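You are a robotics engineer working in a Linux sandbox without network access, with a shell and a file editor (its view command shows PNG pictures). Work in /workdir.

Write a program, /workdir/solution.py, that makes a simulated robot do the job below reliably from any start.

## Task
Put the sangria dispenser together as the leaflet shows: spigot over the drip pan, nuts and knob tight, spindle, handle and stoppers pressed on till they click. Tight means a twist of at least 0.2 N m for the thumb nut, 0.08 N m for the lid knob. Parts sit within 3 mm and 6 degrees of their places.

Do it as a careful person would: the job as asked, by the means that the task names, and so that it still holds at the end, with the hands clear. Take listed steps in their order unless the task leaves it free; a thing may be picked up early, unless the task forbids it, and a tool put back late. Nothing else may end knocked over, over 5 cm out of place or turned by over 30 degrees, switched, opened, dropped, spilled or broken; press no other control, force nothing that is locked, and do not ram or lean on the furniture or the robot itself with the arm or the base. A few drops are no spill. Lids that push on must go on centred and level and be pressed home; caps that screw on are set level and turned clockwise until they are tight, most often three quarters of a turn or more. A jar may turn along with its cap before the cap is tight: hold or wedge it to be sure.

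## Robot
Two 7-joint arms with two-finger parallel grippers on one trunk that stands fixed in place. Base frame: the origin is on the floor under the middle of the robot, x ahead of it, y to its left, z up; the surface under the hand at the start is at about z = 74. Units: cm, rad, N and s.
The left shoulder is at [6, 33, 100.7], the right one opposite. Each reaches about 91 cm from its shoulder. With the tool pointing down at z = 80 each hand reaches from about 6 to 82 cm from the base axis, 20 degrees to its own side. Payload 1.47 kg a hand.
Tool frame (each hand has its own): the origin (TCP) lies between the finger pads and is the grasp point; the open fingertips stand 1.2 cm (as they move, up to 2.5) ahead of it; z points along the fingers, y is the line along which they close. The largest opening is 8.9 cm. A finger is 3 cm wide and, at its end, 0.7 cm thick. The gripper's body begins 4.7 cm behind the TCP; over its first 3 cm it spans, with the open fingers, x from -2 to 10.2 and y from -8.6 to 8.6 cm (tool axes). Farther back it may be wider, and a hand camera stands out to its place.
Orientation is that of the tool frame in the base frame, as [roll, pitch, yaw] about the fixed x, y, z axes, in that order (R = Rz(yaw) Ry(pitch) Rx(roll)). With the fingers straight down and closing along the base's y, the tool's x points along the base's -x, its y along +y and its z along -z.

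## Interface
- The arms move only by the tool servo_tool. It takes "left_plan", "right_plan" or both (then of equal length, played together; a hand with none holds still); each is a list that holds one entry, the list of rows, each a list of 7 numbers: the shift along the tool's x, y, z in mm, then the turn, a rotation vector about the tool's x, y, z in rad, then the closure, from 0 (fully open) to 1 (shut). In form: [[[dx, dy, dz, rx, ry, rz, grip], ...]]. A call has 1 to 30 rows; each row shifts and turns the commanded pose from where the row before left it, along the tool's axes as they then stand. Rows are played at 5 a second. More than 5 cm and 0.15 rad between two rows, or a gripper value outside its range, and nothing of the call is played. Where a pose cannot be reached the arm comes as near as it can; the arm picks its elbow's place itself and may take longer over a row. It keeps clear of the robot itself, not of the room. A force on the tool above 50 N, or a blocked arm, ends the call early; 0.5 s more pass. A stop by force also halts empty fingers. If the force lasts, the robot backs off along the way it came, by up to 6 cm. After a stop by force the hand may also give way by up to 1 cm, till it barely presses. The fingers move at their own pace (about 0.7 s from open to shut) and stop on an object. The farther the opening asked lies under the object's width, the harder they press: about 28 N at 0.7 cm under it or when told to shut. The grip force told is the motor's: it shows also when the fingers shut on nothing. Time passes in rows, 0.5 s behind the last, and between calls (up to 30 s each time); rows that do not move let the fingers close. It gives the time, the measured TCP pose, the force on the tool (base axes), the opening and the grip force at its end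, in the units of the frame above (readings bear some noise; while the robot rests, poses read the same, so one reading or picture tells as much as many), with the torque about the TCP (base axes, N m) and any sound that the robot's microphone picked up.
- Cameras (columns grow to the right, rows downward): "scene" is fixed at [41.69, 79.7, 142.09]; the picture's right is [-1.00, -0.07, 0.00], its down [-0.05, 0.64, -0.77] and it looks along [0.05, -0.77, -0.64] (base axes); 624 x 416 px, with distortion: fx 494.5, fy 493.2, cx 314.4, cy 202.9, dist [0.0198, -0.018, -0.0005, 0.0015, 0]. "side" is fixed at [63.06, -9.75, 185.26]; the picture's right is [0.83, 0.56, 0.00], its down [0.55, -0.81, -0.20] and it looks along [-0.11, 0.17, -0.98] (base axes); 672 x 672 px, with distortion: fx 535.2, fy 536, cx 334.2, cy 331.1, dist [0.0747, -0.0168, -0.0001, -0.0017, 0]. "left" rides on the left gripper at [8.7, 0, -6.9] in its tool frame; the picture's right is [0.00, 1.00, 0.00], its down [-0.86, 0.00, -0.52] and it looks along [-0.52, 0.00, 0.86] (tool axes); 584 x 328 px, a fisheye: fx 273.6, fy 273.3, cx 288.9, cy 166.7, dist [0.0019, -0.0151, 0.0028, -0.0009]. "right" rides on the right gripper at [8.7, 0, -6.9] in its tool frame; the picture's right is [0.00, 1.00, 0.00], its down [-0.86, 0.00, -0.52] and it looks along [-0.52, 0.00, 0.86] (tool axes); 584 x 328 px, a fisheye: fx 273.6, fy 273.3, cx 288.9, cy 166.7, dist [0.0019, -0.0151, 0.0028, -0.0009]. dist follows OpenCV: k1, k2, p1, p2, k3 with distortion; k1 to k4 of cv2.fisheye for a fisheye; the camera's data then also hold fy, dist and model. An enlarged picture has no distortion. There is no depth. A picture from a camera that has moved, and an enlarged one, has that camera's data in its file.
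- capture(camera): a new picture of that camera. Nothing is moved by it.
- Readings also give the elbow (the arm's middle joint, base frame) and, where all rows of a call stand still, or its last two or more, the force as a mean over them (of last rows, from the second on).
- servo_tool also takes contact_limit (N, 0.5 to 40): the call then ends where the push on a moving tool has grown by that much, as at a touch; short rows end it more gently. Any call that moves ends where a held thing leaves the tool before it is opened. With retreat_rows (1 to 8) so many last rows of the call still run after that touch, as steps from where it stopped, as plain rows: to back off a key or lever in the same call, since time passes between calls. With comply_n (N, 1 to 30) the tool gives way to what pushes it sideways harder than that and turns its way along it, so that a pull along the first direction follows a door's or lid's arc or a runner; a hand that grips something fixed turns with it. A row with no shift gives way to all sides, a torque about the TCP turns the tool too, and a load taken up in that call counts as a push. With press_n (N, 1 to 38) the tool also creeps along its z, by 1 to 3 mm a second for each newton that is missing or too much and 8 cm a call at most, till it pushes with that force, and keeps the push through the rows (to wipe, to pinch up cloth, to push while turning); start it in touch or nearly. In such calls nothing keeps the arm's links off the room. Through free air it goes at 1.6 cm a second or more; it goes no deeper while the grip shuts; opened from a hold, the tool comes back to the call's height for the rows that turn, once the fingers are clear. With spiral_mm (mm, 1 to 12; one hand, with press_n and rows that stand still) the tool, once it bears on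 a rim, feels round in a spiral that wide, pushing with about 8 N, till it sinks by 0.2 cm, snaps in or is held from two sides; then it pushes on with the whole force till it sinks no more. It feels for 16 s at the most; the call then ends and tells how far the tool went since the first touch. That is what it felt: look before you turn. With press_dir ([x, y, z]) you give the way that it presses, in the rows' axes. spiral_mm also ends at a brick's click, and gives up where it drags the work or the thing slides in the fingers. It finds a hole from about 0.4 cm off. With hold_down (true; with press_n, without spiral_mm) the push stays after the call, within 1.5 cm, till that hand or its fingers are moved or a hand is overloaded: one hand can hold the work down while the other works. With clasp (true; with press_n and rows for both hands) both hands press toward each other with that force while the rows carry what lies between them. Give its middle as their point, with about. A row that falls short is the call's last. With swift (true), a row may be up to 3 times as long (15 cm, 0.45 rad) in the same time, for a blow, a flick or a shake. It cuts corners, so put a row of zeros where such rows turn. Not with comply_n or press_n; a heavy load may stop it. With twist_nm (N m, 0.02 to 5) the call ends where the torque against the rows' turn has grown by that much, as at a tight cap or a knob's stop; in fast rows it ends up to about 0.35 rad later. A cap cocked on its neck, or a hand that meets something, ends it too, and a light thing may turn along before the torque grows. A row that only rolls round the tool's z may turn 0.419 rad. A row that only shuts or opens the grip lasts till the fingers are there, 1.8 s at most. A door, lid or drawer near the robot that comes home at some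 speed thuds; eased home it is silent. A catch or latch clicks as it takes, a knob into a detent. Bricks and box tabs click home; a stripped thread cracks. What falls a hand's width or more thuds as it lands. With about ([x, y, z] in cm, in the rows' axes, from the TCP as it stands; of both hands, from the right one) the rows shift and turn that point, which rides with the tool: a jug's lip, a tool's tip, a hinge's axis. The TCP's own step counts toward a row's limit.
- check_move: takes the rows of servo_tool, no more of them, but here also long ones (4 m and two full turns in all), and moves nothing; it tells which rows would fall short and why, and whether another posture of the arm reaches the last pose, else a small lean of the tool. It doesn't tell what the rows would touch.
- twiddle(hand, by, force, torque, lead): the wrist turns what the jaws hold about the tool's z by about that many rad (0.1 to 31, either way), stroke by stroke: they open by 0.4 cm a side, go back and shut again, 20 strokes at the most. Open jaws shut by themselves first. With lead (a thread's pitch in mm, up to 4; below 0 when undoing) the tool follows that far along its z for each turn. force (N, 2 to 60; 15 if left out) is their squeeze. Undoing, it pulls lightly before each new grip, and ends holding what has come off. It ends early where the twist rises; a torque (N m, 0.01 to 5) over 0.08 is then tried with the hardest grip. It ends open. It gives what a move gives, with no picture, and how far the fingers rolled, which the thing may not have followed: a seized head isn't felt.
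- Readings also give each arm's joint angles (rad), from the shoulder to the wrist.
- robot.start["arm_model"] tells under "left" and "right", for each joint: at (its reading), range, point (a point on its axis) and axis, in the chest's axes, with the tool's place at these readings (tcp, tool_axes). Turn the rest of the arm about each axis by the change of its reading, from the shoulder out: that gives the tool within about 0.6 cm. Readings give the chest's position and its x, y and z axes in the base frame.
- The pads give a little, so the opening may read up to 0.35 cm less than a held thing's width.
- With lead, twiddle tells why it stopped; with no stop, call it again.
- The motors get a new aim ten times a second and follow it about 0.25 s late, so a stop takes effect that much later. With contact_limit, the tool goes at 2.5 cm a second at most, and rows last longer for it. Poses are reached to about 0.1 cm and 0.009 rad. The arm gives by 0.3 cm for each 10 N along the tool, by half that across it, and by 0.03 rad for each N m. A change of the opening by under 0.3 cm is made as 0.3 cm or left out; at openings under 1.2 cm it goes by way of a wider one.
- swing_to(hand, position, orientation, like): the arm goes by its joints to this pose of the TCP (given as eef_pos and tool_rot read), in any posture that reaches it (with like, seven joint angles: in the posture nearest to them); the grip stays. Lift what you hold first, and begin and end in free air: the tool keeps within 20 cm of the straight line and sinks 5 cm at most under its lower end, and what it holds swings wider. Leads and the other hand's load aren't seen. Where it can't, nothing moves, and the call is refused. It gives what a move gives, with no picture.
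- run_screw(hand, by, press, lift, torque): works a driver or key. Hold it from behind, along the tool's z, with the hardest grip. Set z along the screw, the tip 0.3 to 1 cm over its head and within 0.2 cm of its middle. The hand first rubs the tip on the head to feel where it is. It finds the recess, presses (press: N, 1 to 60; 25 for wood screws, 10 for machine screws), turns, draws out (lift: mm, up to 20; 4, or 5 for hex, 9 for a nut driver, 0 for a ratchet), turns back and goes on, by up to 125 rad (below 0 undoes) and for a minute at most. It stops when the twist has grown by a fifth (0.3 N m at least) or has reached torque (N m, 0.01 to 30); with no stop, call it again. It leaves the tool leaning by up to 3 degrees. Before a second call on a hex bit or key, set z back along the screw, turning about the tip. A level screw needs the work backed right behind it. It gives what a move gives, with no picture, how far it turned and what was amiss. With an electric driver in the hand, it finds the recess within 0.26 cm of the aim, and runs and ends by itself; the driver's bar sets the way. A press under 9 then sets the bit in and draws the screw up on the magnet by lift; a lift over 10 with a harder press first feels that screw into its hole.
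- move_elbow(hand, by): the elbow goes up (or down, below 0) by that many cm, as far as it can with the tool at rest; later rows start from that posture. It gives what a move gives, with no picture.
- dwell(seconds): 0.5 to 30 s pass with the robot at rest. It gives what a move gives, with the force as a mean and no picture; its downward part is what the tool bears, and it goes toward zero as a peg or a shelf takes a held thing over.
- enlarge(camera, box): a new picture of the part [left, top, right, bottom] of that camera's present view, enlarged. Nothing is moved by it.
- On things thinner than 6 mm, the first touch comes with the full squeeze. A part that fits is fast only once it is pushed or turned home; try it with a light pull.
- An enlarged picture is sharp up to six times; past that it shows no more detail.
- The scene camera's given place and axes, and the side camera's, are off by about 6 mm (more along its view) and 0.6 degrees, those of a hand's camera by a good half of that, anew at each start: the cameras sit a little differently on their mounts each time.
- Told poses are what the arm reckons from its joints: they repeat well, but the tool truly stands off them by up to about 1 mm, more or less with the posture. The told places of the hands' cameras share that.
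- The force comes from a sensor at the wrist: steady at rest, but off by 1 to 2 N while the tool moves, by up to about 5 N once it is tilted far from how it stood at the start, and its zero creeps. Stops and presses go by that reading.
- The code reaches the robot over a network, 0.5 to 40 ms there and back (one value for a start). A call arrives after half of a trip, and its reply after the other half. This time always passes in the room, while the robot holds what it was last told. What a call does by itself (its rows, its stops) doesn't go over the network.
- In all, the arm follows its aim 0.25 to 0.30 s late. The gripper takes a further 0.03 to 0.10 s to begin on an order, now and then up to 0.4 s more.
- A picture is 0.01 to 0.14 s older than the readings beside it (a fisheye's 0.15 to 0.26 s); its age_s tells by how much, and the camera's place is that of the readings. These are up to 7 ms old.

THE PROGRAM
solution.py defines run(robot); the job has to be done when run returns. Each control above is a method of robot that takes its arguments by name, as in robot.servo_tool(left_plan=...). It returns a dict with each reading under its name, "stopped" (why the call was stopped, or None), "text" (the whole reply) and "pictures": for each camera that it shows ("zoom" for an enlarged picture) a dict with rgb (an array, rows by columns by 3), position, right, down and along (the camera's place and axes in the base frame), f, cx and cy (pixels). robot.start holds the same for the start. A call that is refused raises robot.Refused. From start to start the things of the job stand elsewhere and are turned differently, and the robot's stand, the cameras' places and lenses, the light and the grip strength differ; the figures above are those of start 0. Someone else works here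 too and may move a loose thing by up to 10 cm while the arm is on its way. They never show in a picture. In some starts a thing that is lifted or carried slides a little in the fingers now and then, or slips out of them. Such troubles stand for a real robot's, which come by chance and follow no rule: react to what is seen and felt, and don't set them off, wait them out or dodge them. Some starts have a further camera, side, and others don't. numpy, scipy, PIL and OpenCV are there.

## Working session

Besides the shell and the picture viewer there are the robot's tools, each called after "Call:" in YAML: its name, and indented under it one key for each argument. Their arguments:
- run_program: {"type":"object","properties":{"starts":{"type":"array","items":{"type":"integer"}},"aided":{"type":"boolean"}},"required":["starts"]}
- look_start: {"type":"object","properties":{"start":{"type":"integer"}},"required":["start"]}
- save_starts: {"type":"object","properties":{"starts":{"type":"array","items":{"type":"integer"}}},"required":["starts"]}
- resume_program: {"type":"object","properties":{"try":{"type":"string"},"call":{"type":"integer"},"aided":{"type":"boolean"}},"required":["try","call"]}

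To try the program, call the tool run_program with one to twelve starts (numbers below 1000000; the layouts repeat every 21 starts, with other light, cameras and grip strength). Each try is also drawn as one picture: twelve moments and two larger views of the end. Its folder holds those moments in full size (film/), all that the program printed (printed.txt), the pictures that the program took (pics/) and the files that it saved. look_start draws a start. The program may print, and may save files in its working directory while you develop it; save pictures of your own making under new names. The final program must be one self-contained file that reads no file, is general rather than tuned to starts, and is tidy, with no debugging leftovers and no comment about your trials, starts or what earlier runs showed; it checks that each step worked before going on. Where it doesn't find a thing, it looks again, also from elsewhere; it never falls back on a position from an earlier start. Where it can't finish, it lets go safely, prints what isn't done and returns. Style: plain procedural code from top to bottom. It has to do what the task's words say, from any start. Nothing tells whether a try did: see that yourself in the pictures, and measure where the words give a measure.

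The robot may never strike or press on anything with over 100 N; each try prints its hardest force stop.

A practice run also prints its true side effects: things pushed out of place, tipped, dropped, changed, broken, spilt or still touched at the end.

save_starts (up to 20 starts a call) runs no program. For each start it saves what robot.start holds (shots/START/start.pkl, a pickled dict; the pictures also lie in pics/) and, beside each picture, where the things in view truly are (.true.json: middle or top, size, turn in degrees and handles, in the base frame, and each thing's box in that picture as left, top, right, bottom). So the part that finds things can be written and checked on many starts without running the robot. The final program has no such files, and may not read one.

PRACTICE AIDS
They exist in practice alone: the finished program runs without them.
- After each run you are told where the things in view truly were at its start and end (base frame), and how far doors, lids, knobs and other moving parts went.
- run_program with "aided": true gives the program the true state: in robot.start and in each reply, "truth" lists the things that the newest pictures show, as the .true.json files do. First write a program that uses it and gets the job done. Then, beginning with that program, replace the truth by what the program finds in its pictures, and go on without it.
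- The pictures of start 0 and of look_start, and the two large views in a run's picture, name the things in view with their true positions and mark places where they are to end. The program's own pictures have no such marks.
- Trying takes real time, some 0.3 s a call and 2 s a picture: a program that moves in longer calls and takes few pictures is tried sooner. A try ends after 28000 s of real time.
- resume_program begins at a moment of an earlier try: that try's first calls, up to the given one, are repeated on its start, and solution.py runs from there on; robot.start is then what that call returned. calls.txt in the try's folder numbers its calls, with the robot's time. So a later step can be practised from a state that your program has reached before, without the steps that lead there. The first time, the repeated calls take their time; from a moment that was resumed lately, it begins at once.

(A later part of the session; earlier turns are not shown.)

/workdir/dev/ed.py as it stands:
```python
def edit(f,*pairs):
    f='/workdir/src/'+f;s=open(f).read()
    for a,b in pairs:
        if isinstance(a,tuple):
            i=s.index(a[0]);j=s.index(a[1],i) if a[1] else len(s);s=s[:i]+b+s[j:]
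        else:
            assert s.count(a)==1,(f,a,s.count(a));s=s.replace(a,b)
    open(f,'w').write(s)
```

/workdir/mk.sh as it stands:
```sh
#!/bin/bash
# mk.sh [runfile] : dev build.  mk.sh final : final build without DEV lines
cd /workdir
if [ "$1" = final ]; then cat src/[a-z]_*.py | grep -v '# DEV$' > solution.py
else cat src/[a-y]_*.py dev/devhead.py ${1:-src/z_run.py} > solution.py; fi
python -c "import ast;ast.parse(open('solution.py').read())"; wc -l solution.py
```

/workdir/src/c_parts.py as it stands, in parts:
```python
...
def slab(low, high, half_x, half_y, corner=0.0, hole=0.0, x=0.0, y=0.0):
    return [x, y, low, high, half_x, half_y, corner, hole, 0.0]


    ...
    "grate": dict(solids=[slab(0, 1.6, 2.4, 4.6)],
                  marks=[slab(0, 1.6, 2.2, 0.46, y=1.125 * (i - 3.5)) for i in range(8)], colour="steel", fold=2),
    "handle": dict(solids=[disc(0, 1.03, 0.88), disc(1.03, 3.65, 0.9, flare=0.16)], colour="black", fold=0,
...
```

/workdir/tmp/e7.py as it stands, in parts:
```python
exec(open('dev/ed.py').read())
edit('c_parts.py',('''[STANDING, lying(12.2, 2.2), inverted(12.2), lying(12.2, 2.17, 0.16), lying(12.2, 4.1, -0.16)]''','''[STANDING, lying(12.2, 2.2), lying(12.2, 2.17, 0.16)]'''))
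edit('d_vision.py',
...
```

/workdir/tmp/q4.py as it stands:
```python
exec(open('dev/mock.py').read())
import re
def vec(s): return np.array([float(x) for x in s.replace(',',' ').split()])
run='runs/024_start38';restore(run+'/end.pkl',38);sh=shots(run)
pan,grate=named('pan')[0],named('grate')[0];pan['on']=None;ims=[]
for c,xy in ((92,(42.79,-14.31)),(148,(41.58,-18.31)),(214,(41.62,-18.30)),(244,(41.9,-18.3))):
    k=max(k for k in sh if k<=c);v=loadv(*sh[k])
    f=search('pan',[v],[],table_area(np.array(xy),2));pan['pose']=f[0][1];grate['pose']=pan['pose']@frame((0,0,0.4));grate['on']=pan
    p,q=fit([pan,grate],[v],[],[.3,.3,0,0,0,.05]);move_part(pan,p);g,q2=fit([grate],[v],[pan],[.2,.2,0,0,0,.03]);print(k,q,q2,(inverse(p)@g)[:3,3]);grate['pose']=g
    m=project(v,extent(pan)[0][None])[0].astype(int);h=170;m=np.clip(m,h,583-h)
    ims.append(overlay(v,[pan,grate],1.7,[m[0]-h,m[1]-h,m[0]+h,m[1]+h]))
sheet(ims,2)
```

```bash
cd /workdir; cat src/y_steps.py src/g_survey.py
```

```text
# ---------------------------------------------------------------- the job

def leaflet_steps():
    """The places of all parts, in the leaflet's order."""
    base, jar, pan, lid = (named(kind)[0] for kind in ("base", "jar", "pan", "lid"))
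    rods = sorted(((STAND_X + x, y) for x, y in CORNERS), key=lambda rod: -apply(base["pose"], [*rod, 0])[0])
    steps = [new_goal("base", None, base["pose"])]
    steps += [new_goal("leg", base, frame((*rod, 1.8)), entry=12.5, force=6) for rod in rods]
    steps += [new_goal("shelf", base, frame((STAND_X, 0, 11.3)), entry=3.0, force=6)]
    steps += [new_goal("nut", base, frame((*rod, 12.7)), entry=1.6, short=0.8, lean=0, twist=0.3, turns=36) for rod in rods]
    slant = frame((2.2, 0, 0), (0, 0.2, 0)) @ frame((-2.8, 0, 0))
    steps += [new_goal("grate", pan, frame((0, 0, 0.4)), entry=1.2, short=0.5, force=3),
              new_goal("pan", base, frame((8.05, 0, 1.3)), entry=0.5, force=4, slant=slant),
              new_goal("jar", base, frame((STAND_X, 0, 11.9)), entry=0.8, lift=3.5, force=6),
              new_goal("spindle", jar, frame((SPIGOT_X, 0, 2.6)), entry=1.8, short=0.8, force=3, click=30),
              new_goal("handle", jar, frame((SPIGOT_X, 0, 5.23)), entry=1.0, short=0.3, force=3, click=30)]
    steps += [new_goal(kind, jar, frame((0, y, 1.3)), entry=0.75, lift=16.2, force=4)
              for kind, y in (("ice tube", -2.75), ("basket", 2.75))]
    steps += [new_goal(kind, named(tube)[0], frame((0, 0, 11.4)), entry=0.8, lift=4.8, short=0.2, click=38)
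              for kind, tube in (("blue stopper", "ice tube"), ("red stopper", "basket"))]
    steps += [new_goal("knob", lid, frame((0, 0, 1.8)), entry=1.2, short=0.5, lean=0, force=13, twist=0.13, turns=16.5),
              new_goal("lid", jar, frame((0, 0, 15.2)), entry=0.8, force=15)]
    place_base(steps)
    return steps


def loose(kind):
    return [part for part in named(kind) if part["on"] is None]


def at_goal(part, goal):
    """Whether a part was last known to be at a goal, in its place or not."""
    return goal["on"] and part["kind"] == goal["kind"] and np.linalg.norm((part["pose"] - goal_pose(goal))[:2, 3]) < 1.5


def best_plan(goal):
    """The best way to bring a loose part to a goal in one go, or None. One that is there already comes first."""
    parts = loose(goal["kind"])
    return cheapest(plan(part, goal) for part in [part for part in parts if at_goal(part, goal)] or parts)


def access(goal):
    """The best way to put a part at a goal, wherever it lay; None if there is none."""
    part = loose(goal["kind"])[0]
    options = grasps(part)
    return cheapest(dict(cost=way["cost"] + one["cost"]) for hand in HANDS
                    for one, way in zip(options, placing(hand, part, options, goal)))


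def loose_parts():
    return [part for part in known_parts() if part["on"] is None and part["kind"] in LOOSE]


def imagine_gone(parts, question):
    """The answer to a question, asked as if some parts were not on the table."""
    for part in parts:
        move_part(part, shifted(part["pose"], -50 * UP))
    answer = question()
    for part in parts:
        move_part(part, shifted(part["pose"], 50 * UP))
    return answer


def move_neighbour(points, then, keep=()):
    """A way to move aside one of the loose parts near some points that keep then from finding a plan, or None."""
    near = sorted(without(loose_parts(), keep), key=lambda part: cdist(part_points([part]), points).min())[:6]
    if not imagine_gone(near, then):
        return None
    for part in sorted(near[::-1], key=lambda part: extent(part)[1] < 8):
        if imagine_gone(without(near, [part]), then):
            near = without(near, [part])
    for part in near:
        job = plan(part) and plan_move_aside(part, lambda: imagine_gone(without(near, [part]), then))
        if job:
            return job
    return None


def clear_away(part, then):
    """A way to move a part aside, or first one that keeps the hands from it; None if there is none."""
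    if plan(part):
        return plan_move_aside(part, then) or plan_move_aside(part, lambda: plan(part))
    return move_neighbour([part["pose"][:3, 3]], lambda: plan(part), [part])


def next_job(goal):
    """The next thing to do for a goal: to put its part there, or first to move that or another part."""
    parts, host = loose(goal["kind"]), goal["on"]
    if any(map(tumbled, parts)):
        parts = [part for part in parts if tumbled(part)][:1]
        then, places = (lambda: plan(parts[0])), [parts[0]["pose"][:3, 3]]
    elif not access(goal):
        parts = [host] if host["on"] is None and host["kind"] in LOOSE else []
        then, places = (lambda: access(goal)), [goal_pose(goal)[:3, 3]]
    else:
        job = best_plan(goal)
        if job:
            return job
        then, places = (lambda: best_plan(goal)), [part["pose"][:3, 3] for part in parts]
    for part in parts:
        job = plan(part) and plan_move_aside(part, then)
        if job:
            return job
    job = move_neighbour(places, then, [host, *loose(goal["kind"])]) or parts and clear_away(parts[0], then)
    if not job:
        raise Trouble(f"there is no way to bring the {goal['kind']} to its place")
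    return job


def foresee(steps, kind, question):
    """The answer to a question about the next goal of a kind, asked as things will stand when its turn comes."""
    things = state["parts"] + steps
    saved = [dict(thing) for thing in things]
    for goal in steps:
        if goal["part"] is None and goal["kind"] == kind:
            break
        if goal["part"] is None:
            mount(loose(goal["kind"])[0], goal)
    answer = question(goal)
    for thing, was in zip(things, saved):
        thing.update(was)
    return answer


def cut_off(steps, part):
    """Whether the finished steps will keep the hands from a part, even with its neighbours out of the way."""
    return not foresee(steps, part["kind"], lambda _: imagine_gone(without(loose_parts(), [part]), lambda: plan(part)))


def place_base(steps):
    """Sets where the base is to stand: so near that upright tools reach its rods, and the parts behind it."""
    base, goal = named("base")[0], steps[0]
    rods = apply(base["pose"], [(STAND_X + x, y, 0) for x, y in CORNERS])
    far = cdist(rods[:, :2], [state[hand]["points"][0][:2] for hand in HANDS]).min(1).max()
    most = min(part_points([base])[:, 0].min() - table_area()[0] - 1, 11)
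    places = [shifted(base["pose"], [-by, 0, 0]) for by in (min(1.1 * (far - 65), most) * (far > 67), most)]
    stuck = [part for part in loose_parts() if part["pose"][0, 3] > base["pose"][0, 3] and not plan(part)]
    counts = []
    for goal["at"] in places:
        counts.append(sum(cut_off(steps, part) and not foresee(steps, "leg", lambda _: plan(part)) for part in stuck))
    goal["at"] = places[np.argmin(counts)]


def plan_slide(base, goal):
    """The best way to slide the base to a goal, or None."""
    options, shift, jobs = grasps(base), (goal["at"] - base["pose"])[:3, 3], []

    def ways_of(one):
        tool = base["pose"] @ one["pose"]
        return np.array([[backed(tool, BACK), backed(tool, 4), *(shifted(tool, share * shift) for share in (0, 0.3, 0.7, 1)),
                          backed(shifted(tool, shift), BACK)]])

    for hand in HANDS:
        rated = rate_grasps(hand, options, ways_of, lambda one: one["spare"], obstacles(base), solids_of([base]))
        jobs += [dict(one, part=base, goal=goal, hand=hand, joints=joints, cost=cost + one["cost"])
                 for one, (cost, _, joints) in zip(options, rated)]
    return cheapest(jobs)


def first_job(steps):
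    """The next thing to do before the stand is built: to bring the base nearer, and the parts that it would cut off."""
    base, goal = named("base")[0], steps[0]
    parts = loose_parts()

    def rescue(part):
        return clear_away(part, lambda: foresee(steps, part["kind"], lambda later: plan(part, later)))

    if np.linalg.norm((goal["at"] - base["pose"])[:2, 3]) > 1.5:
        state["reserved"] = [(pose, slab(0, 1.8, 13.3, 9.5, x=1.0)) for pose in (base["pose"], goal["at"])]
        ahead = [part for part in parts if distance(part_points([part]), state["reserved"][1:]).min() < 0
                 and distance(part_points([part]), solids_of([new_part("base", goal["at"])])).min() < 2.5]
        job = rescue(ahead[0]) if ahead else plan_slide(base, goal) or move_neighbour(
            [apply(goal["at"], [12, 0, 0])], lambda: plan_slide(base, goal))
        if job:
            return job
    state["reserved"], goal["at"] = [], base["pose"]
    for part in [part for part in parts if not part["judged"]]:
        later = foresee(steps, part["kind"], lambda _: plan(part))
        now = later and later["cost"] > 1.6 and plan(part)
        job = (now and later["cost"] > now["cost"] + 0.7 or not later and cut_off(steps, part)) and rescue(part)
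        part["judged"] = not job or job["part"] is part
        if job:
            return job
    return None


# ---------------------------------------------------------------- knowing where things are

LOOSE = ["shelf", "lid", "basket", "leg", "leg", "leg", "leg", "blue stopper", "red stopper", "ice tube", "pan",
         "nut", "nut", "nut", "nut", "knob", "grate", "handle", "jar", "spindle"]


def named(kind):
    return [part for part in state["parts"] if part["kind"] == kind]


def table_area(point=None, reach=0.0):
    """The table's top, or its part around a point, as (x0, x1, y0, y1)."""
    middle = state["table"][0]["pose"][:2, 3]
    low, high = middle - [32.3, 41.4], middle + [27, 41.4]
    if point is not None:
        low, high = np.clip(point[:2] - reach, low, high - 1), np.clip(point[:2] + reach, low + 1, high)
    return np.array([low[0], high[0], low[1], high[1]])


def overview():
    """Views of the whole table, from high above it."""
    views = []
    for x, lean in ((46, 0.1), (55, 0.6)):
        for hand, y in zip(HANDS, (22, -22)):
            travel(hand, solve(hand, shifted(pointing(0, lean), [x, y, 118]))[0][0], alone=False)
            call("dwell", seconds=0.5)
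            views += [snap(hand, [left, 0, left + 250, 250]) for left in (55, 275)]
    return views


def find_fixture(kind, views, area):
    found = search(kind, views, state["parts"], area)
    if not found:
        raise Trouble(f"the {kind} is not to be seen")
    return new_part(kind, found[0][1])


def survey():
    """Finds the table and the base, fits the cameras' mounts on the base, then finds the loose parts."""
    floor = (np.eye(4), slab(0, TABLE, 300, 300))
    state.update(parts=[], table=[], reserved=[], room=[floor, (np.eye(4), slab(TABLE, TABLE + 17, 300, 300))])
    views = overview()
    state["table"] = [find_fixture("table", views, np.array([40, 85, -25, 25]))]
    table = state["table"][0]["pose"]
    for kind in ("leaflet", "base"):
        state["parts"].append(find_fixture(kind, views, table_area()))
    base = named("base")[0]
    poses = []
    for hand in HANDS:
        views += look_around(base["pose"][:3, 3] + 3 * UP, 12, 4, [hand], [base])
        fitted = dict(base)
        if np.median(calibrate(hand, fitted, [view for view in views if view["hand"] == hand])) > 0.15:
            raise Trouble(f"the {hand} camera's views of the base do not agree")
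        poses.append(fitted["pose"])
        log("calib", hand, fitted["pose"][:3, 3], yaw_of(fitted["pose"]), state[hand]["mount"])  # DEV
    base["pose"] = frame((*np.mean(poses, axis=0)[:2, 3], TABLE), (0, 0, yaw_of(sum(poses))))
    doubtful = []
    for kind in LOOSE:
        found = search(kind, views, known_parts(), table_area())
        part = new_part(kind, found[0][1] if found else np.eye(4))
        part["lost"] = not found or found[0][0] < 0.2
        log("found", kind, [(np.round(f[1][:2, 3], 1).tolist(), round(float(f[0]), 2), round(f[2], 2)) for f in found[:3]])  # DEV
        state["parts"].append(part)
        if part["lost"] or found[0][0] < 0.45 or abs(part["pose"][2, 2]) < 0.9:
            doubtful.append(part)
    state["room"] = [floor, (table, slab(0, 150, 20, 300, x=53))]
    state["room"] += [(table, slab(0, high, 33, 50, y=side * far)) for side in (-1, 1) for high, far in ((3.5, 97), (10, 103))]
    for part in doubtful:
        locate(part, views)


def possible_rests(kind, area):
    """The ways in which a part may have come to rest within an area: on the table, or on a flat part."""
    near = [part for part in known_parts() if part["kind"] in FLAT
            and np.linalg.norm(np.clip(part["pose"][:2, 3], area[0::2], area[1::2]) - part["pose"][:2, 3]) < extent(part)[1]]
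    heights = {0.0} | {round(part["pose"][2, 3] + FLAT[part["kind"]] - TABLE, 1) for part in near}
    return [shifted(rest, height * UP) for height in sorted(heights) for rest in rests_of(kind)]


def evidence(part, quality, views, others):
    """How strongly some views speak for a pose: by the edges that they show, and against by those they don't."""
    return (quality - 0.4) * sum(len(shown_edges([part], view, others)[0])
                                 * np.linalg.norm((camera(view) - part["pose"])[:3, 3]) for view in views)


def mouth_up(part, views):
    """Whether the top of a tube is its open end. The other end is a plain disc, with no step inside its rim."""
    votes = 0.0
    for view in views:
        for end in (1, -1):
            rings = apply(part["pose"], [at_height(outline(disc(0, 0, radius)), length_of(part["kind"]) * (end > 0))
                                         for radius in (1.5, 2.03)])
            facing = end * part["pose"][:3, 2] @ unit(camera(view)[:3, 3] - rings[0, 0])
            step = np.median(np.abs(np.diff(sample(view["log"], project(view, rings)).mean(2), axis=0)))
            votes += end * facing * (facing > 0.15) * np.clip(step / 0.2 - 1, -1, 1)
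    return votes >= 0


def recognise(part, views, area, rests):
    """Notes the pose of a part if some close views show it within an area. Tells whether they do."""
    kind, others, best = part["kind"], known_parts(*family(part)), 0
    part["lost"] = True
    for merit, pose, quality in search(kind, views, others, area, rests, close=True)[:6] if views else []:
        if pose[2, 2] < 0.9 and extent(part)[1] > 4:
            free = fit([new_part(kind, pose)], views, others, [0.4, 0.4, 0.6, 0.1, 0.1, 0.05])
            pose, quality = free if free[1] > quality + 0.04 else (pose, quality)
            pose = shifted(pose, max(TABLE - lowest([new_part(kind, pose)]), 0) * UP)
        weight = evidence(new_part(kind, pose), quality, views, others)
        log("match", kind, pose[:3, 3], pose[:3, 2], round(float(merit), 2), round(quality, 2), round(weight / 25))  # DEV
        if merit > 0.25 and quality > 0.42 and weight > best:
            fold = KINDS[kind]["fold"] or 1
            poses = [pose @ spin(2 * np.pi * i / fold) for i in range(fold)]
            move_part(part, max(poses, key=lambda pose: pose[:3, 0] @ part["pose"][:3, 0]))
            part["lost"], best = False, weight
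    if not part["lost"] and kind in ("ice tube", "basket") and len(rests) > 1 and not mouth_up(part, views):
        move_part(part, part["pose"] @ inverted(length_of(kind)))
    log("confirm", kind, not part["lost"], part["pose"][:3, 3], part["pose"][:3, 2])  # DEV
    return not part["lost"]


def confirm(part, pose, rests=None):
    """Looks closely at a likely place of a part. Tells whether it is there."""
    middle, radius = extent(new_part(part["kind"], pose))
    part["lost"] = True
    state["parts"].append(new_part(part["kind"], pose))
    try:
        views = look_around(middle, radius + 3, 2 if rests else 3, seen=state["parts"][-1:])
    finally:
        state["parts"].pop()
    area = table_area(middle, 4 if abs(pose[2, 2]) > 0.9 else max(4, radius))
    return recognise(part, views, area, rests or possible_rests(part["kind"], area))


def locate(part, views=None):
    """Finds a loose part: in the views at hand or around its last place, then anywhere on the table."""
    kind, last = part["kind"], extent(part)[0]
    part["lost"] = True
    tried = []
    for attempt in range(3):
        area, rests = table_area(), None
        if attempt == 0 and views:
            shown, rests = views, rests_of(kind)[:1]
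        elif attempt == 0:
            shown, area = look_around(np.r_[last[:2], TABLE + 2], 16, 3), table_area(last, 16)
        elif attempt == 1:
            shown = overview()
        else:
            shown = [view for x in np.linspace(*area[:2], 5)[1::2] for y in np.linspace(*area[2:], 7)[1::2]
                     for view in look_around(np.array([x, y, TABLE]), 20, 1)]
        found = search(kind, shown, known_parts(*family(part)), area, rests or possible_rests(kind, area)) if shown else []
        log("search", kind, attempt, [(np.round(f[1][:3, 3], 1).tolist(), round(f[1][2, 2], 1), round(float(f[0]), 2), round(f[2], 2)) for f in found[:4]])  # DEV
        count = len(tried) + 3
        for _, pose, _ in found:
            middle = extent(new_part(kind, pose))[0]
            if len(tried) < count and all(np.linalg.norm(middle - place) > 3 for place in tried):
                if confirm(part, pose, rests):
                    return
                tried.append(middle)
    raise Trouble(f"the {kind} is not to be found")
```

```bash
cd /workdir; cat src/b_kin.py src/f_move.py
```

```text
# ---------------------------------------------------------------- the arms

def read_arms(start):
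    """Keeps each arm's joints as twists in the base frame, and its camera's lens."""
    chest = frame(start["chest position"])
    chest[:3, :3] = np.array(start["chest axes"]).T
    for hand in HANDS:
        model = start["arm_model"][hand]
        axes = unit(np.array(model["axis"]) @ chest[:3, :3].T)
        points = apply(chest, model["point"])
        twists = np.zeros((7, 4, 4))
        twists[:, :3, :3] = np.cross(np.eye(3), axes[:, None])
        twists[:, :3, 3] = np.cross(points, axes)
        tool = frame(model["tcp"])
        tool[:3, :3] = Rotation.from_matrix(np.array(model["tool_axes"]).T).as_matrix()
        state[hand] = dict(at=np.array(model["at"]), range=np.array(model["range"]), axes=axes, points=points,
                           twists=twists, tool=chest @ tool, grip=0.0, held=None, mount=np.zeros(6),
                           lens=start["pictures"][hand])


def links(hand, joints):
    """How each link has moved from the model's posture, and the tool's pose."""
    arm = state[hand]
    turn = (np.asarray(joints) - arm["at"])[..., None, None]
    moved = np.eye(4) + np.sin(turn) * arm["twists"] + (1 - np.cos(turn)) * (arm["twists"] @ arm["twists"])
    for i in range(1, 7):
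        moved[..., i, :, :] = moved[..., i - 1, :, :] @ moved[..., i, :, :]
    return moved, moved[..., 6, :, :] @ arm["tool"]


def solve(hand, poses, seed=None):
    """Elbow-up joint angles for many tool poses, and each posture's room to its limits (rad)."""
    arm = state[hand]
    poses = np.reshape(poses, (-1, 4, 4))
    joints = np.tile([0.0, 0.2, 0.0, 1.7, 0.0, 1.2, 0.0] if seed is None else np.zeros(7), (len(poses), 1))
    if seed is None:
        aim = poses[:, :3, 3] - 20 * poses[:, :3, 2] - arm["points"][0]
        joints[:, 0] = np.arctan2(aim[:, 1], aim[:, 0]) * np.sign(arm["axes"][0, 2])
        moved, tool = links(hand, joints)
        roll = np.swapaxes(tool[:, :3, :3], 1, 2) @ poses[:, :3, :3]
        joints[:, 6] = np.arctan2(roll[:, 1, 0] - roll[:, 0, 1], roll[:, 0, 0] + roll[:, 1, 1]) * roll_sign(hand)
    else:
        joints += seed
    free = np.array([1, 1, 0, 1, 1, 1, 1])
    busy = np.arange(len(poses))
    for _ in range(25):
        moved, tool = links(hand, joints[busy])
        miss = np.hstack([(poses[busy, :3, 3] - tool[:, :3, 3]) / 30,
                          rotvec(poses[busy] @ np.swapaxes(tool * [1, 1, 1, 0], 1, 2))])
        off = np.abs(miss).max(1) > 1e-3
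        busy, moved, tool, miss = busy[off], moved[off], tool[off], miss[off]
        if not len(busy):
            break
        axes = np.einsum("njab,jb->nja", moved[..., :3, :3], arm["axes"])
        points = np.einsum("njab,jb->nja", moved[..., :3, :3], arm["points"]) + moved[..., :3, 3]
        slope = np.concatenate([np.cross(axes, tool[:, None, :3, 3] - points) / 30, axes], 2) * free[:, None]
        step = (slope @ np.linalg.solve(np.swapaxes(slope, 1, 2) @ slope + 1e-3 * np.eye(6), miss[..., None]))[..., 0]
        joints[busy] += step / np.maximum(1, np.abs(step).max(1, keepdims=True) / 0.5)
        joints[:, 3] = np.maximum(joints[:, 3], STRETCHED)
    if seed is None:
        joints[:, 6] = wrap(joints[:, 6])
    room = np.minimum(joints - arm["range"][:, 0], arm["range"][:, 1] - joints).min(1)
    room = np.minimum(room, np.minimum(joints[:, 3] - STRETCHED, joints[:, 5]))
    room[busy] = -1
    return joints, room


def roll_sign(hand):
    return np.sign(state[hand]["axes"][6] @ state[hand]["tool"][:3, 2])


# ---------------------------------------------------------------- moving and looking

def call(name, **arguments):
    """Makes a call and keeps its readings. A held part goes along with its hand."""
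    reply = getattr(state["robot"], name)(**arguments)
    state["read"].update(reply, pictures=reply.get("pictures", {}))
    state["heard"] += reply["text"].count("heard: snap") + reply["text"].count("heard: click")
    trace(name, arguments, reply)  # DEV
    for hand in HANDS:
        held = state[hand]["held"]
        if held:
            move_part(held["part"], tool_pose(hand) @ held["pose"])
            if reading(hand, "width") < max(0.5 * held["width"], held["width"] - 0.8):
                held["width"], held["part"]["lost"] = 0.0, True
                raise Trouble(f"the {held['part']['kind']} slipped out of the fingers")
    return reply


def reading(hand, name):
    return np.array(state["read"][f"{hand}_{name}"], float)


def tool_pose(hand):
    return frame(reading(hand, "eef_pos"), Rotation.from_euler("xyz", reading(hand, "tool_rot")).as_rotvec())


def other(hand):
    return HANDS[hand == "left"]


def family(part):
    """A part and all that is mounted on it."""
    return [part] + [member for child in state["parts"] if child["on"] is part for member in family(child)]


def without(parts, left_out):
    return [part for part in parts if not any(part is one for one in left_out)]


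def move_part(part, pose):
    change = pose @ inverse(part["pose"])
    for member in family(part):
        member["pose"] = change @ member["pose"]


def carried(hand):
    return family(state[hand]["held"]["part"]) if state[hand]["held"] else []


def known_parts(*left_out):
    return without([part for part in state["parts"] if not part["lost"]], left_out)


def obstacles(*left_out):
    return state["room"] + solids_of(known_parts(*left_out))


def robot_balls(hand, joints, width):
    tools = links(hand, joints)[1]
    return np.concatenate([placed_balls(tools, np.vstack([finger_balls(width), body_balls(width)])),
                           arm_balls(hand, joints)], -2)


def whole_arm(hand, joints):
    """Balls around all of an arm and the trunk, as the other arm has to keep clear of them."""
    trunk = [(0, 0, z, 8) for z in range(90, 150, 10)]
    return np.vstack([robot_balls(hand, joints, reading(hand, "width")) + [0, 0, 0, 1], shoulder_balls(hand, joints), trunk])


def load_balls(hand):
    """Points on what a hand carries, in the tool's frame."""
    points = apply(inverse(tool_pose(hand)), part_points(carried(hand))) if carried(hand) else np.zeros((0, 3))
    return at_height(points, 0)


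def clearance(hand, joints, other_arm):
    """How far an arm and its load keep from everything else, in each of many postures."""
    balls = np.concatenate([robot_balls(hand, joints, reading(hand, "width")),
                            placed_balls(links(hand, joints)[1], load_balls(hand))], 1)
    return np.minimum(gap(balls, obstacles(*carried(hand))), gap_between(balls, other_arm))


def swing(hand, goal):
    """Goes straight to a posture, in as many swings as keep the tool near their chords."""
    start = reading(hand, "joint angles")
    ends = links(hand, np.linspace(start, goal, 3))[1][:, :3, 3]
    sag = ends[:, 2].min() < ends[::2, 2].min() - 3
    for joints in np.linspace(start, goal, 2 + int(sag or np.linalg.norm(ends[1] - ends[::2].mean(0)) > 14))[1:]:
        tool = links(hand, joints)[1]
        try:
            reply = call("swing_to", hand=hand, position=tool[:3, 3].tolist(), like=joints.tolist(),
                         orientation=Rotation.from_matrix(tool[:3, :3]).as_euler("xyz").tolist())
        except state["robot"].Refused:
            log("swing refused", hand, start, joints)  # DEV
            move(hand, *links(hand, np.linspace(reading(hand, "joint angles"), joints, 12))[1][1:])
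            continue
        if reply["stopped"]:
            raise Trouble(f"a swing was stopped: {reply['stopped']}")


def detours(hand, end):
    """Postures above and behind one end of a way."""
    tool = links(hand, end)[1]
    inward = unit((state[hand]["points"][0] - tool[:3, 3]) * [1, 1, 0])
    aside = np.cross(UP, inward)
    shifts = [high * UP + way for high in (3, 8, 15, 24) for way in (0, 6 * inward, -6 * inward, 6 * aside, -6 * aside)]
    joints, room = solve(hand, [backed(tool, 6)] + [shifted(tool, by) for by in shifts], end)
    raised = [end + by * np.array([0, -1, 0, 0, 0, 1, 0]) for by in (0.1, 0.25, 0.5)]
    return [*joints[room > 0.03], *raised, np.r_[end[0], state[hand]["home"][1:6], end[6]]]


def route(hand, goal):
    """The quickest clear way to a posture: straight, or by way of raised postures. None if there is none."""
    start = reading(hand, "joint angles")
    other_arm = whole_arm(other(hand), reading(other(hand), "joint angles"))
    stops = np.array([start, goal, state[hand]["home"], *detours(hand, start), *detours(hand, goal)])
    room = clearance(hand, stops, other_arm)
    stops = np.vstack([stops[:2], stops[2:][room[2:] > min(room[:2].min(), 1)]])
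    margins = {}

    def margin(a, b):
        """The share of the wanted clearance that a swing keeps. Near the way's ends less is wanted."""
        if (a, b) not in margins:
            steps = np.linspace(stops[a], stops[b], 3 + int(np.abs(stops[a] - stops[b]).max() / 0.025))
            tools = links(hand, steps)[1][:, :3, 3]
            wanted, allowed = np.full(len(steps), 2.5), np.zeros(len(steps))
            for end in (0, 1):
                apart = np.linalg.norm(tools - links(hand, stops[end])[1][:3, 3], axis=1)
                wanted = np.minimum(wanted, np.clip(room[end] - 0.2, 0.05, 1.5) + 0.15 * apart)
                allowed = np.minimum(allowed, room[end] - 0.3 + 0.15 * apart if end in (a, b) else 0)
            margins[a, b] = ((clearance(hand, steps, other_arm) - allowed) / wanted).min()
        return margins[a, b]

    for share in (1, 0.6, 0.3):
        times = 0.7 + cdist(stops, stops, "chebyshev")
        while (before := dijkstra(times, indices=0, return_predecessors=True)[1])[1] >= 0:
            way = [1]
            while way[0]:
                way.insert(0, before[way[0]])
            swings = sorted(sorted(pair) for pair in zip(way, way[1:]))
            blocked = next((pair for pair in swings if margin(*pair) < share), None)
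            if blocked is None:
                return stops[way[1:]]
            times[blocked, blocked[::-1]] = np.inf
    return None


def travel(hand, goal, alone=True):
    """Takes an arm through free air to a posture, the other arm out of its way first."""
    if alone:
        park(other(hand))
    if np.abs(goal - reading(hand, "joint angles")).max() < 0.01:
        return
    stops = route(hand, goal)
    if stops is None:
        raise Trouble(f"the {hand} arm has no clear way")
    for joints in stops:
        swing(hand, joints)


def park(hand):
    if np.linalg.norm((tool_pose(hand) - links(hand, state[hand]["home"])[1])[:3, 3]) > 2:
        travel(hand, state[hand]["home"], alone=False)


def play(hand, rows, **options):
    """Plays rows on one hand. Only a stop that the options ask for is no trouble."""
    for first in range(0, len(rows), 30):
        plan = [[*map(float, row), state[hand]["grip"]] for row in rows[first:first + 30]]
        reply = call("servo_tool", **{hand + "_plan": [plan]}, **options)
        if reply["stopped"] and not options:
            raise Trouble(f"a move was stopped: {reply['stopped']}")
        if reply["stopped"]:
            break
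    return reply


def move(hand, *poses, step=4.0, turn=0.14, may_fall_short=False, **options):
    """Takes the tool through some poses on straight lines. Tells whether a touch or a twist ended it."""
    rows, last = [], tool_pose(hand)
    for pose in poses:
        change = inverse(last) @ pose
        shift, swivel = change[:3, 3], rotvec(change)
        count = int(max(np.linalg.norm(shift) / step, np.linalg.norm(swivel) / turn)) + 1
        rows += [np.r_[10 * shift @ frame(turn=swivel * i / count)[:3, :3], swivel] / count for i in range(count)]
        last = pose
    stopped = play(hand, rows, **options)["stopped"]
    if not (stopped or options or may_fall_short) and np.linalg.norm((tool_pose(hand) - last)[:3, 3]) > 1:
        raise Trouble(f"the {hand} arm fell short")
    return bool(stopped)


def centre(hand, point, target):
    """Shifts the tool, without turning it, till a point of its frame is at a target."""
    for gain in (1, 0.7, 0.6):
        miss = target - apply(tool_pose(hand), point)
        if np.linalg.norm(miss * [1, 1, 0.5]) < 0.05:
            break
        move(hand, shifted(tool_pose(hand), gain * miss))


def set_opening(hand, width):
    state[hand]["grip"] = float(np.clip(1 - width / OPEN, 0, 1))
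    call("servo_tool", **{hand + "_plan": [[[0, 0, 0, 0, 0, 0, state[hand]["grip"]]]]})


def snap(hand, box):
    view = make_view(hand, call("enlarge", camera=hand, box=[int(edge) for edge in box])["pictures"]["zoom"])
    view["blinds"] = finger_solids(tool_pose(hand), reading(hand, "width"))
    return view


def look(hand, point, radius):
    """An enlarged view of what lies around a point, from where the hand is."""
    if "zoom" not in state["read"].get("pictures", ()):
        call("dwell", seconds=0.5)
    lens = state[hand]["lens"]
    local = apply(inverse(tool_pose(hand) @ CAMERA), point)
    pixel = [lens["cx"], lens["cy"]] + lens["f"] * np.arccos(unit(local)[2]) * unit(local[:2])
    half = int(np.clip(lens["f"] * np.arctan(radius / np.linalg.norm(local)), 50, 150))
    pixel = np.clip(np.rint(pixel), half, np.array(lens["rgb"].shape[1::-1]) - half)
    return snap(hand, np.r_[pixel - half, pixel + half])


def viewpoints(hand, point, far, seen):
    """Postures that have a point in clear sight from so far away, best first, with their costs and tool poses."""
    leans = np.repeat([-0.1, 0.2, 0.45, 0.7, 0.95, 1.2], 16)
    tools = np.array([pointing(i * np.pi / 8, lean) for i, lean in enumerate(leans)])
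    sight = (tools @ CAMERA @ frame(turn=(0.2, 0, 0)))[:, :3, 2]
    tools = shifted(tools, point - far * sight - (tools @ CAMERA)[:, :3, 3])
    joints, room = solve(hand, tools)
    solids = solids_of(known_parts(*seen, *carried(hand)))
    rays = point - sight[:, None] * np.linspace(3, far, 30)[:, None]
    cost = np.arccos(-sight[:, 2]) + 0.08 * np.abs(joints - reading(hand, "joint angles")).max(1)
    cost += 2 * (1 - distance(rays, solids, 2.0).min(1) / 2)
    cost += 2 * ramp(apply(tools, [0, 0, -24.7])[:, 0], 15, 0)
    fits = (room > 0.1) & (clearance(hand, joints, whole_arm(other(hand), state[other(hand)]["home"])) > 2.5)
    return [(cost[i], hand, joints[i], tools[i]) for i in np.argsort(cost) if fits[i]]


def look_around(point, radius, count, hands=HANDS, seen=(), unlike=()):
    """Views of a place from several sides."""
    far = np.clip(18 + 2 * radius, 24, 45)
    options = [option for hand in hands for option in viewpoints(hand, point, far, seen)]
    views = []
    for _ in range(min(count, len(options))):
        taken = [unit(camera(view)[:3, 3] - point) for view in [*unlike, *views]]
        costs = [cost + sum(3 * max(0, 0.6 - np.linalg.norm(unit((tool @ CAMERA)[:3, 3] - point) - way)) for way in taken)
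                 + 0.5 * (bool(views) and hand != views[-1]["hand"]) for cost, hand, _, tool in options]
        _, hand, joints, _ = options.pop(int(np.argmin(costs)))
        travel(hand, joints)
        views.append(look(hand, point, radius))
    return views
```

```bash
cd /workdir; export OMP_NUM_THREADS=1 OPENBLAS_NUM_THREADS=1; cat dev/mock.py | head -80; cat dev/e8.py; cat tmp/plan.py; cat tmp/lg.sh
```

```text
exec(open('/workdir/dev/off.py').read())
def log(*a):
    if VERBOSE: print(*a)
def trace(*a): pass
def dump(*a): pass
VERBOSE=False
class Mock:
    class Refused(Exception): pass
    def __init__(s,n):
        s.start=pickle.load(open(f'/workdir/shots/{n%21}/start.pkl','rb'));s.r={k:v for k,v in s.start.items() if k!='pictures'};s.swings=0
    def put(s,h,q):
        T=links(h,q)[1];s.r[h+'_joint angles']=list(q);s.r[h+'_eef_pos']=list(T[:3,3]);s.r[h+'_tool_rot']=list(Rotation.from_matrix(T[:3,:3]).as_euler('xyz'))
    def swing_to(s,hand,position,orientation,like):
        s.r['clock']+=0.7+np.abs(np.array(like)-s.r[hand+'_joint angles']).max()/0.89;s.put(hand,np.array(like));s.swings+=1;return dict(s.r)
    def dwell(s,seconds): return dict(s.r)
def boot(n):
    robot=Mock(n);state.clear();state.update(robot=robot,read=dict(robot.start));read_arms(robot.start)
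    for hand, y in zip(HANDS, (48, -48)):
        state[hand]["home"] = solve(hand, shifted(pointing(0, 0.1), [30, y, 114]))[0][0]
    return robot
def restore(f,n):
    robot=Mock(n);state.clear();state.update(pickle.load(open(f,'rb')));state['robot']=robot;robot.r=dict(state['read']);return robot
def shots(run):
    """call number -> view, from a run's trace"""
    out={};fs=sorted(glob.glob(run+'/pics/*_zoom.png'),key=lambda f:int(os.path.basename(f).split('_')[0]))
    n=sum(l.split()[2]=='enlar' for l in open(run+'/trace.txt'));fs=fs[-n:]
    for l in open(run+'/trace.txt'):
        t=l.split()
        if t[2]=='enlar':
            f=fs[len(out)]
            out[int(t[0])]=(f,'left' if t[3]=='l' else 'right',float(l.split(' w')[-1].split()[0]))
    return out
def confirms(run,kind):
    sh=shots(run);res=[]
    for l in open(run+'/log.txt'):
        if ' confirm '+kind in l:
            c=int(l.split()[0].split('/')[1]);res.append([loadv(*sh[k]) for k in sorted(k for k in sh if k<=c)[-2:]])
    return res
def crop(v,p,size=300,r=None,draw=True):
    m,rad=extent(p);c=project(v,m[None])[0];h=int((r or rad*1.25)*v['f']/np.linalg.norm(camera(v)[:3,3]-m));c=np.clip(c,h,583-h).astype(int)
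    return overlay(v,[p] if draw else [],size/(2*h),[c[0]-h,c[1]-h,c[0]+h,c[1]+h])[:size,:size]
def runof(n): return f'runs/013_start{n}' if n in (0,1,3,6,7,8,9) else f'runs/018_start{n}' if n in (14,16,17,18,19) else f'runs/015_start{n}'
def survey_views(n,count=16):
    sh=shots(runof(n));return [loadv(*sh[k]) for k in sorted(sh)[:count]]


def which_start(robot):
    import glob
    for f in glob.glob("/workdir/runs/02[1-9]_start*/s0.pkl"):
        s = _pickle.load(open(f, "rb"))
        if np.allclose(s["left"]["lens"]["position"], robot.start["pictures"]["left"]["position"], atol=0.02) and abs(s["left"]["lens"]["f"] - robot.start["pictures"]["left"]["f"]) < 0.01 and np.allclose(s["left"]["at"], robot.start["arm_model"]["left"]["at"], atol=0.01):
            return f, int(f.split("start")[1].split("/")[0])


def true(*names):
    for t in state["read"].get("truth", []):
        if any(n in t["name"] for n in names):
            log("TRUE", t["name"], t["centre"], t.get("size"), {k: v for k, v in t.items() if k not in ("name", "centre", "size", "box", "handles")})


def work(goal, until):
    for _ in range(8):
        try:
            recover(goal)
            if until():
                return True
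            advance(goal)
        except Trouble as trouble:
            log("TROUBLE", trouble)
            dump(f"t{state['ncall']}")
    return False


def pan_trials(count):
    steps = state["steps"]
    base, pan = named("base")[0], named("pan")[0]
    while not steps[0]["done"]:
        work(steps[0], lambda: steps[0]["done"])
    for goal in steps[1:10]:
        state["room"] += [(goal_pose(goal), shape) for shape in KINDS[goal["kind"]]["solids"]]
    work(steps[10], lambda: steps[10]["done"])
    for k in range(count):
        log("PAN TRIAL", k)
        ok = work(steps[11], lambda: steps[11]["part"] is not None)
        log("PAN RESULT", ok, "want", goal_pose(steps[11])[:3, 3])
        true("pan", "grate")
        if not ok or k == count - 1:
            break
        pan["on"] = steps[11]["part"] = None
        room, state["room"] = state["room"], state["room"][:-13]
        try:
            carry_out(plan_move_aside(pan, lambda: plan(pan)))
        except Trouble as trouble:
            log("TROUBLE (setup)", trouble)
        state["room"] = room


def tumble_trial(kind, how):
    part = min(loose(kind), key=lambda part: (plan(part) or dict(cost=99))["cost"])
    goal = [g for g in state["steps"] if g["kind"] == kind][0]
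    log("TUMBLE", kind, how)
    try:
        for stage in how:
            goals = []
            rest = lying(length_of(kind), KINDS[kind]["solids"][-1][4]) if stage == "l" else inverted(length_of(kind))
            solids = [(pose, [*solid[:7], 0, 0]) for pose, solid in obstacles(part)[1:]]
            for spot in free_spots(6, solids)[:4]:
                for yaw in np.arange(8) * np.pi / 4 if stage == "l" else [0]:
                    job = plan(part, new_goal(kind, None, frame((*spot, TABLE), (0, 0, yaw)) @ rest, lift=3.0, short=0.9))
                    goals += [job] if job else []
                if goals:
                    break
            carry_out(goals[np.random.default_rng(state["ncall"]).integers(len(goals))])
            true(kind.split()[-1])
    except Exception as trouble:
        log("TROUBLE (setup)", trouble)
    log("RIGHTING", kind, part["pose"][:3, 2])
    ok = work(goal, lambda: not tumbled(part) and not part["lost"])
    log("TUMBLE RESULT", kind, ok, part["pose"][:3, 3], part["pose"][:3, 2])
    true(kind.split()[-1])


def run(robot):
    state.update(robot=robot, read=dict(robot.start))
    f, n = which_start(robot)
    reload(robot, f, n)
    state["ncall"] = 0
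    state["steps"] = leaflet_steps()
    try:
        PLAN[n]()
    except Exception:
        log(_tb.format_exc())
    for hand in HANDS:
        clear_hand(hand)
    dump("end")
PLAN = {
    37: lambda: pan_trials(3), 39: lambda: pan_trials(3), 40: lambda: pan_trials(3), 38: lambda: pan_trials(3),
    31: lambda: [tumble_trial(*a) for a in (("nut", "li"), ("ice tube", "l"), ("knob", "li"))],
    32: lambda: [tumble_trial(*a) for a in (("basket", "li"), ("blue stopper", "li"), ("leg", "l"))],
    34: lambda: [tumble_trial(*a) for a in (("ice tube", "li"), ("handle", "i"), ("basket", "l"), ("nut", "l"))],
}
# lg RUN START [width] : compact log
lg(){ sed -E 's/([0-9]\.[0-9]{2})[0-9]/\1/g; s/ +/ /g; s/-0\. /0 /g; s/ 0\. / 0 /g; s/-?0\.00/0/g; s/\[ /[/g; s/ \]/]/g; s/ True//; s/\[0 0 -?0\.?\]$//' runs/$1_start$2/log.txt | grep -v " False \[.*\] *\[\| False \[[^]]*\] *$" | awk '$2=="sink"||$2=="rub"{sub(/\] \[.*/,"]");sub(/^[^[]*/,"");printf "%s",$0;s=1;next}{if(s)print "";s=0;print}' | cut -c1-${3:-300}; }
```

```bash
cd /workdir; export OMP_NUM_THREADS=1 OPENBLAS_NUM_THREADS=1
python - <<'E'
exec(open('dev/ed.py').read())
edit('c_parts.py',("slab(0, 1.6, 2.2, 0.46, y=1.125 * (i - 3.5))","slab(0, 1.6, 2.1, 0.405, y=1.1125 * (i - 3.5))"))
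E
./mk.sh; python tmp/q4.py
```

```text
2162 solution.py
86 0.7712716799443129 0.8506757401779099 [-0.052 -0.002  0.4  ]
143 0.7635144487667557 0.8970286537234783 [-0.001  0.002  0.4  ]
209 0.7464612818329989 0.8955397487656132 [-0.003  0.002  0.4  ]
244 0.7643002847079197 0.8949953254449436 [-0.004 -0.002  0.4  ]
```

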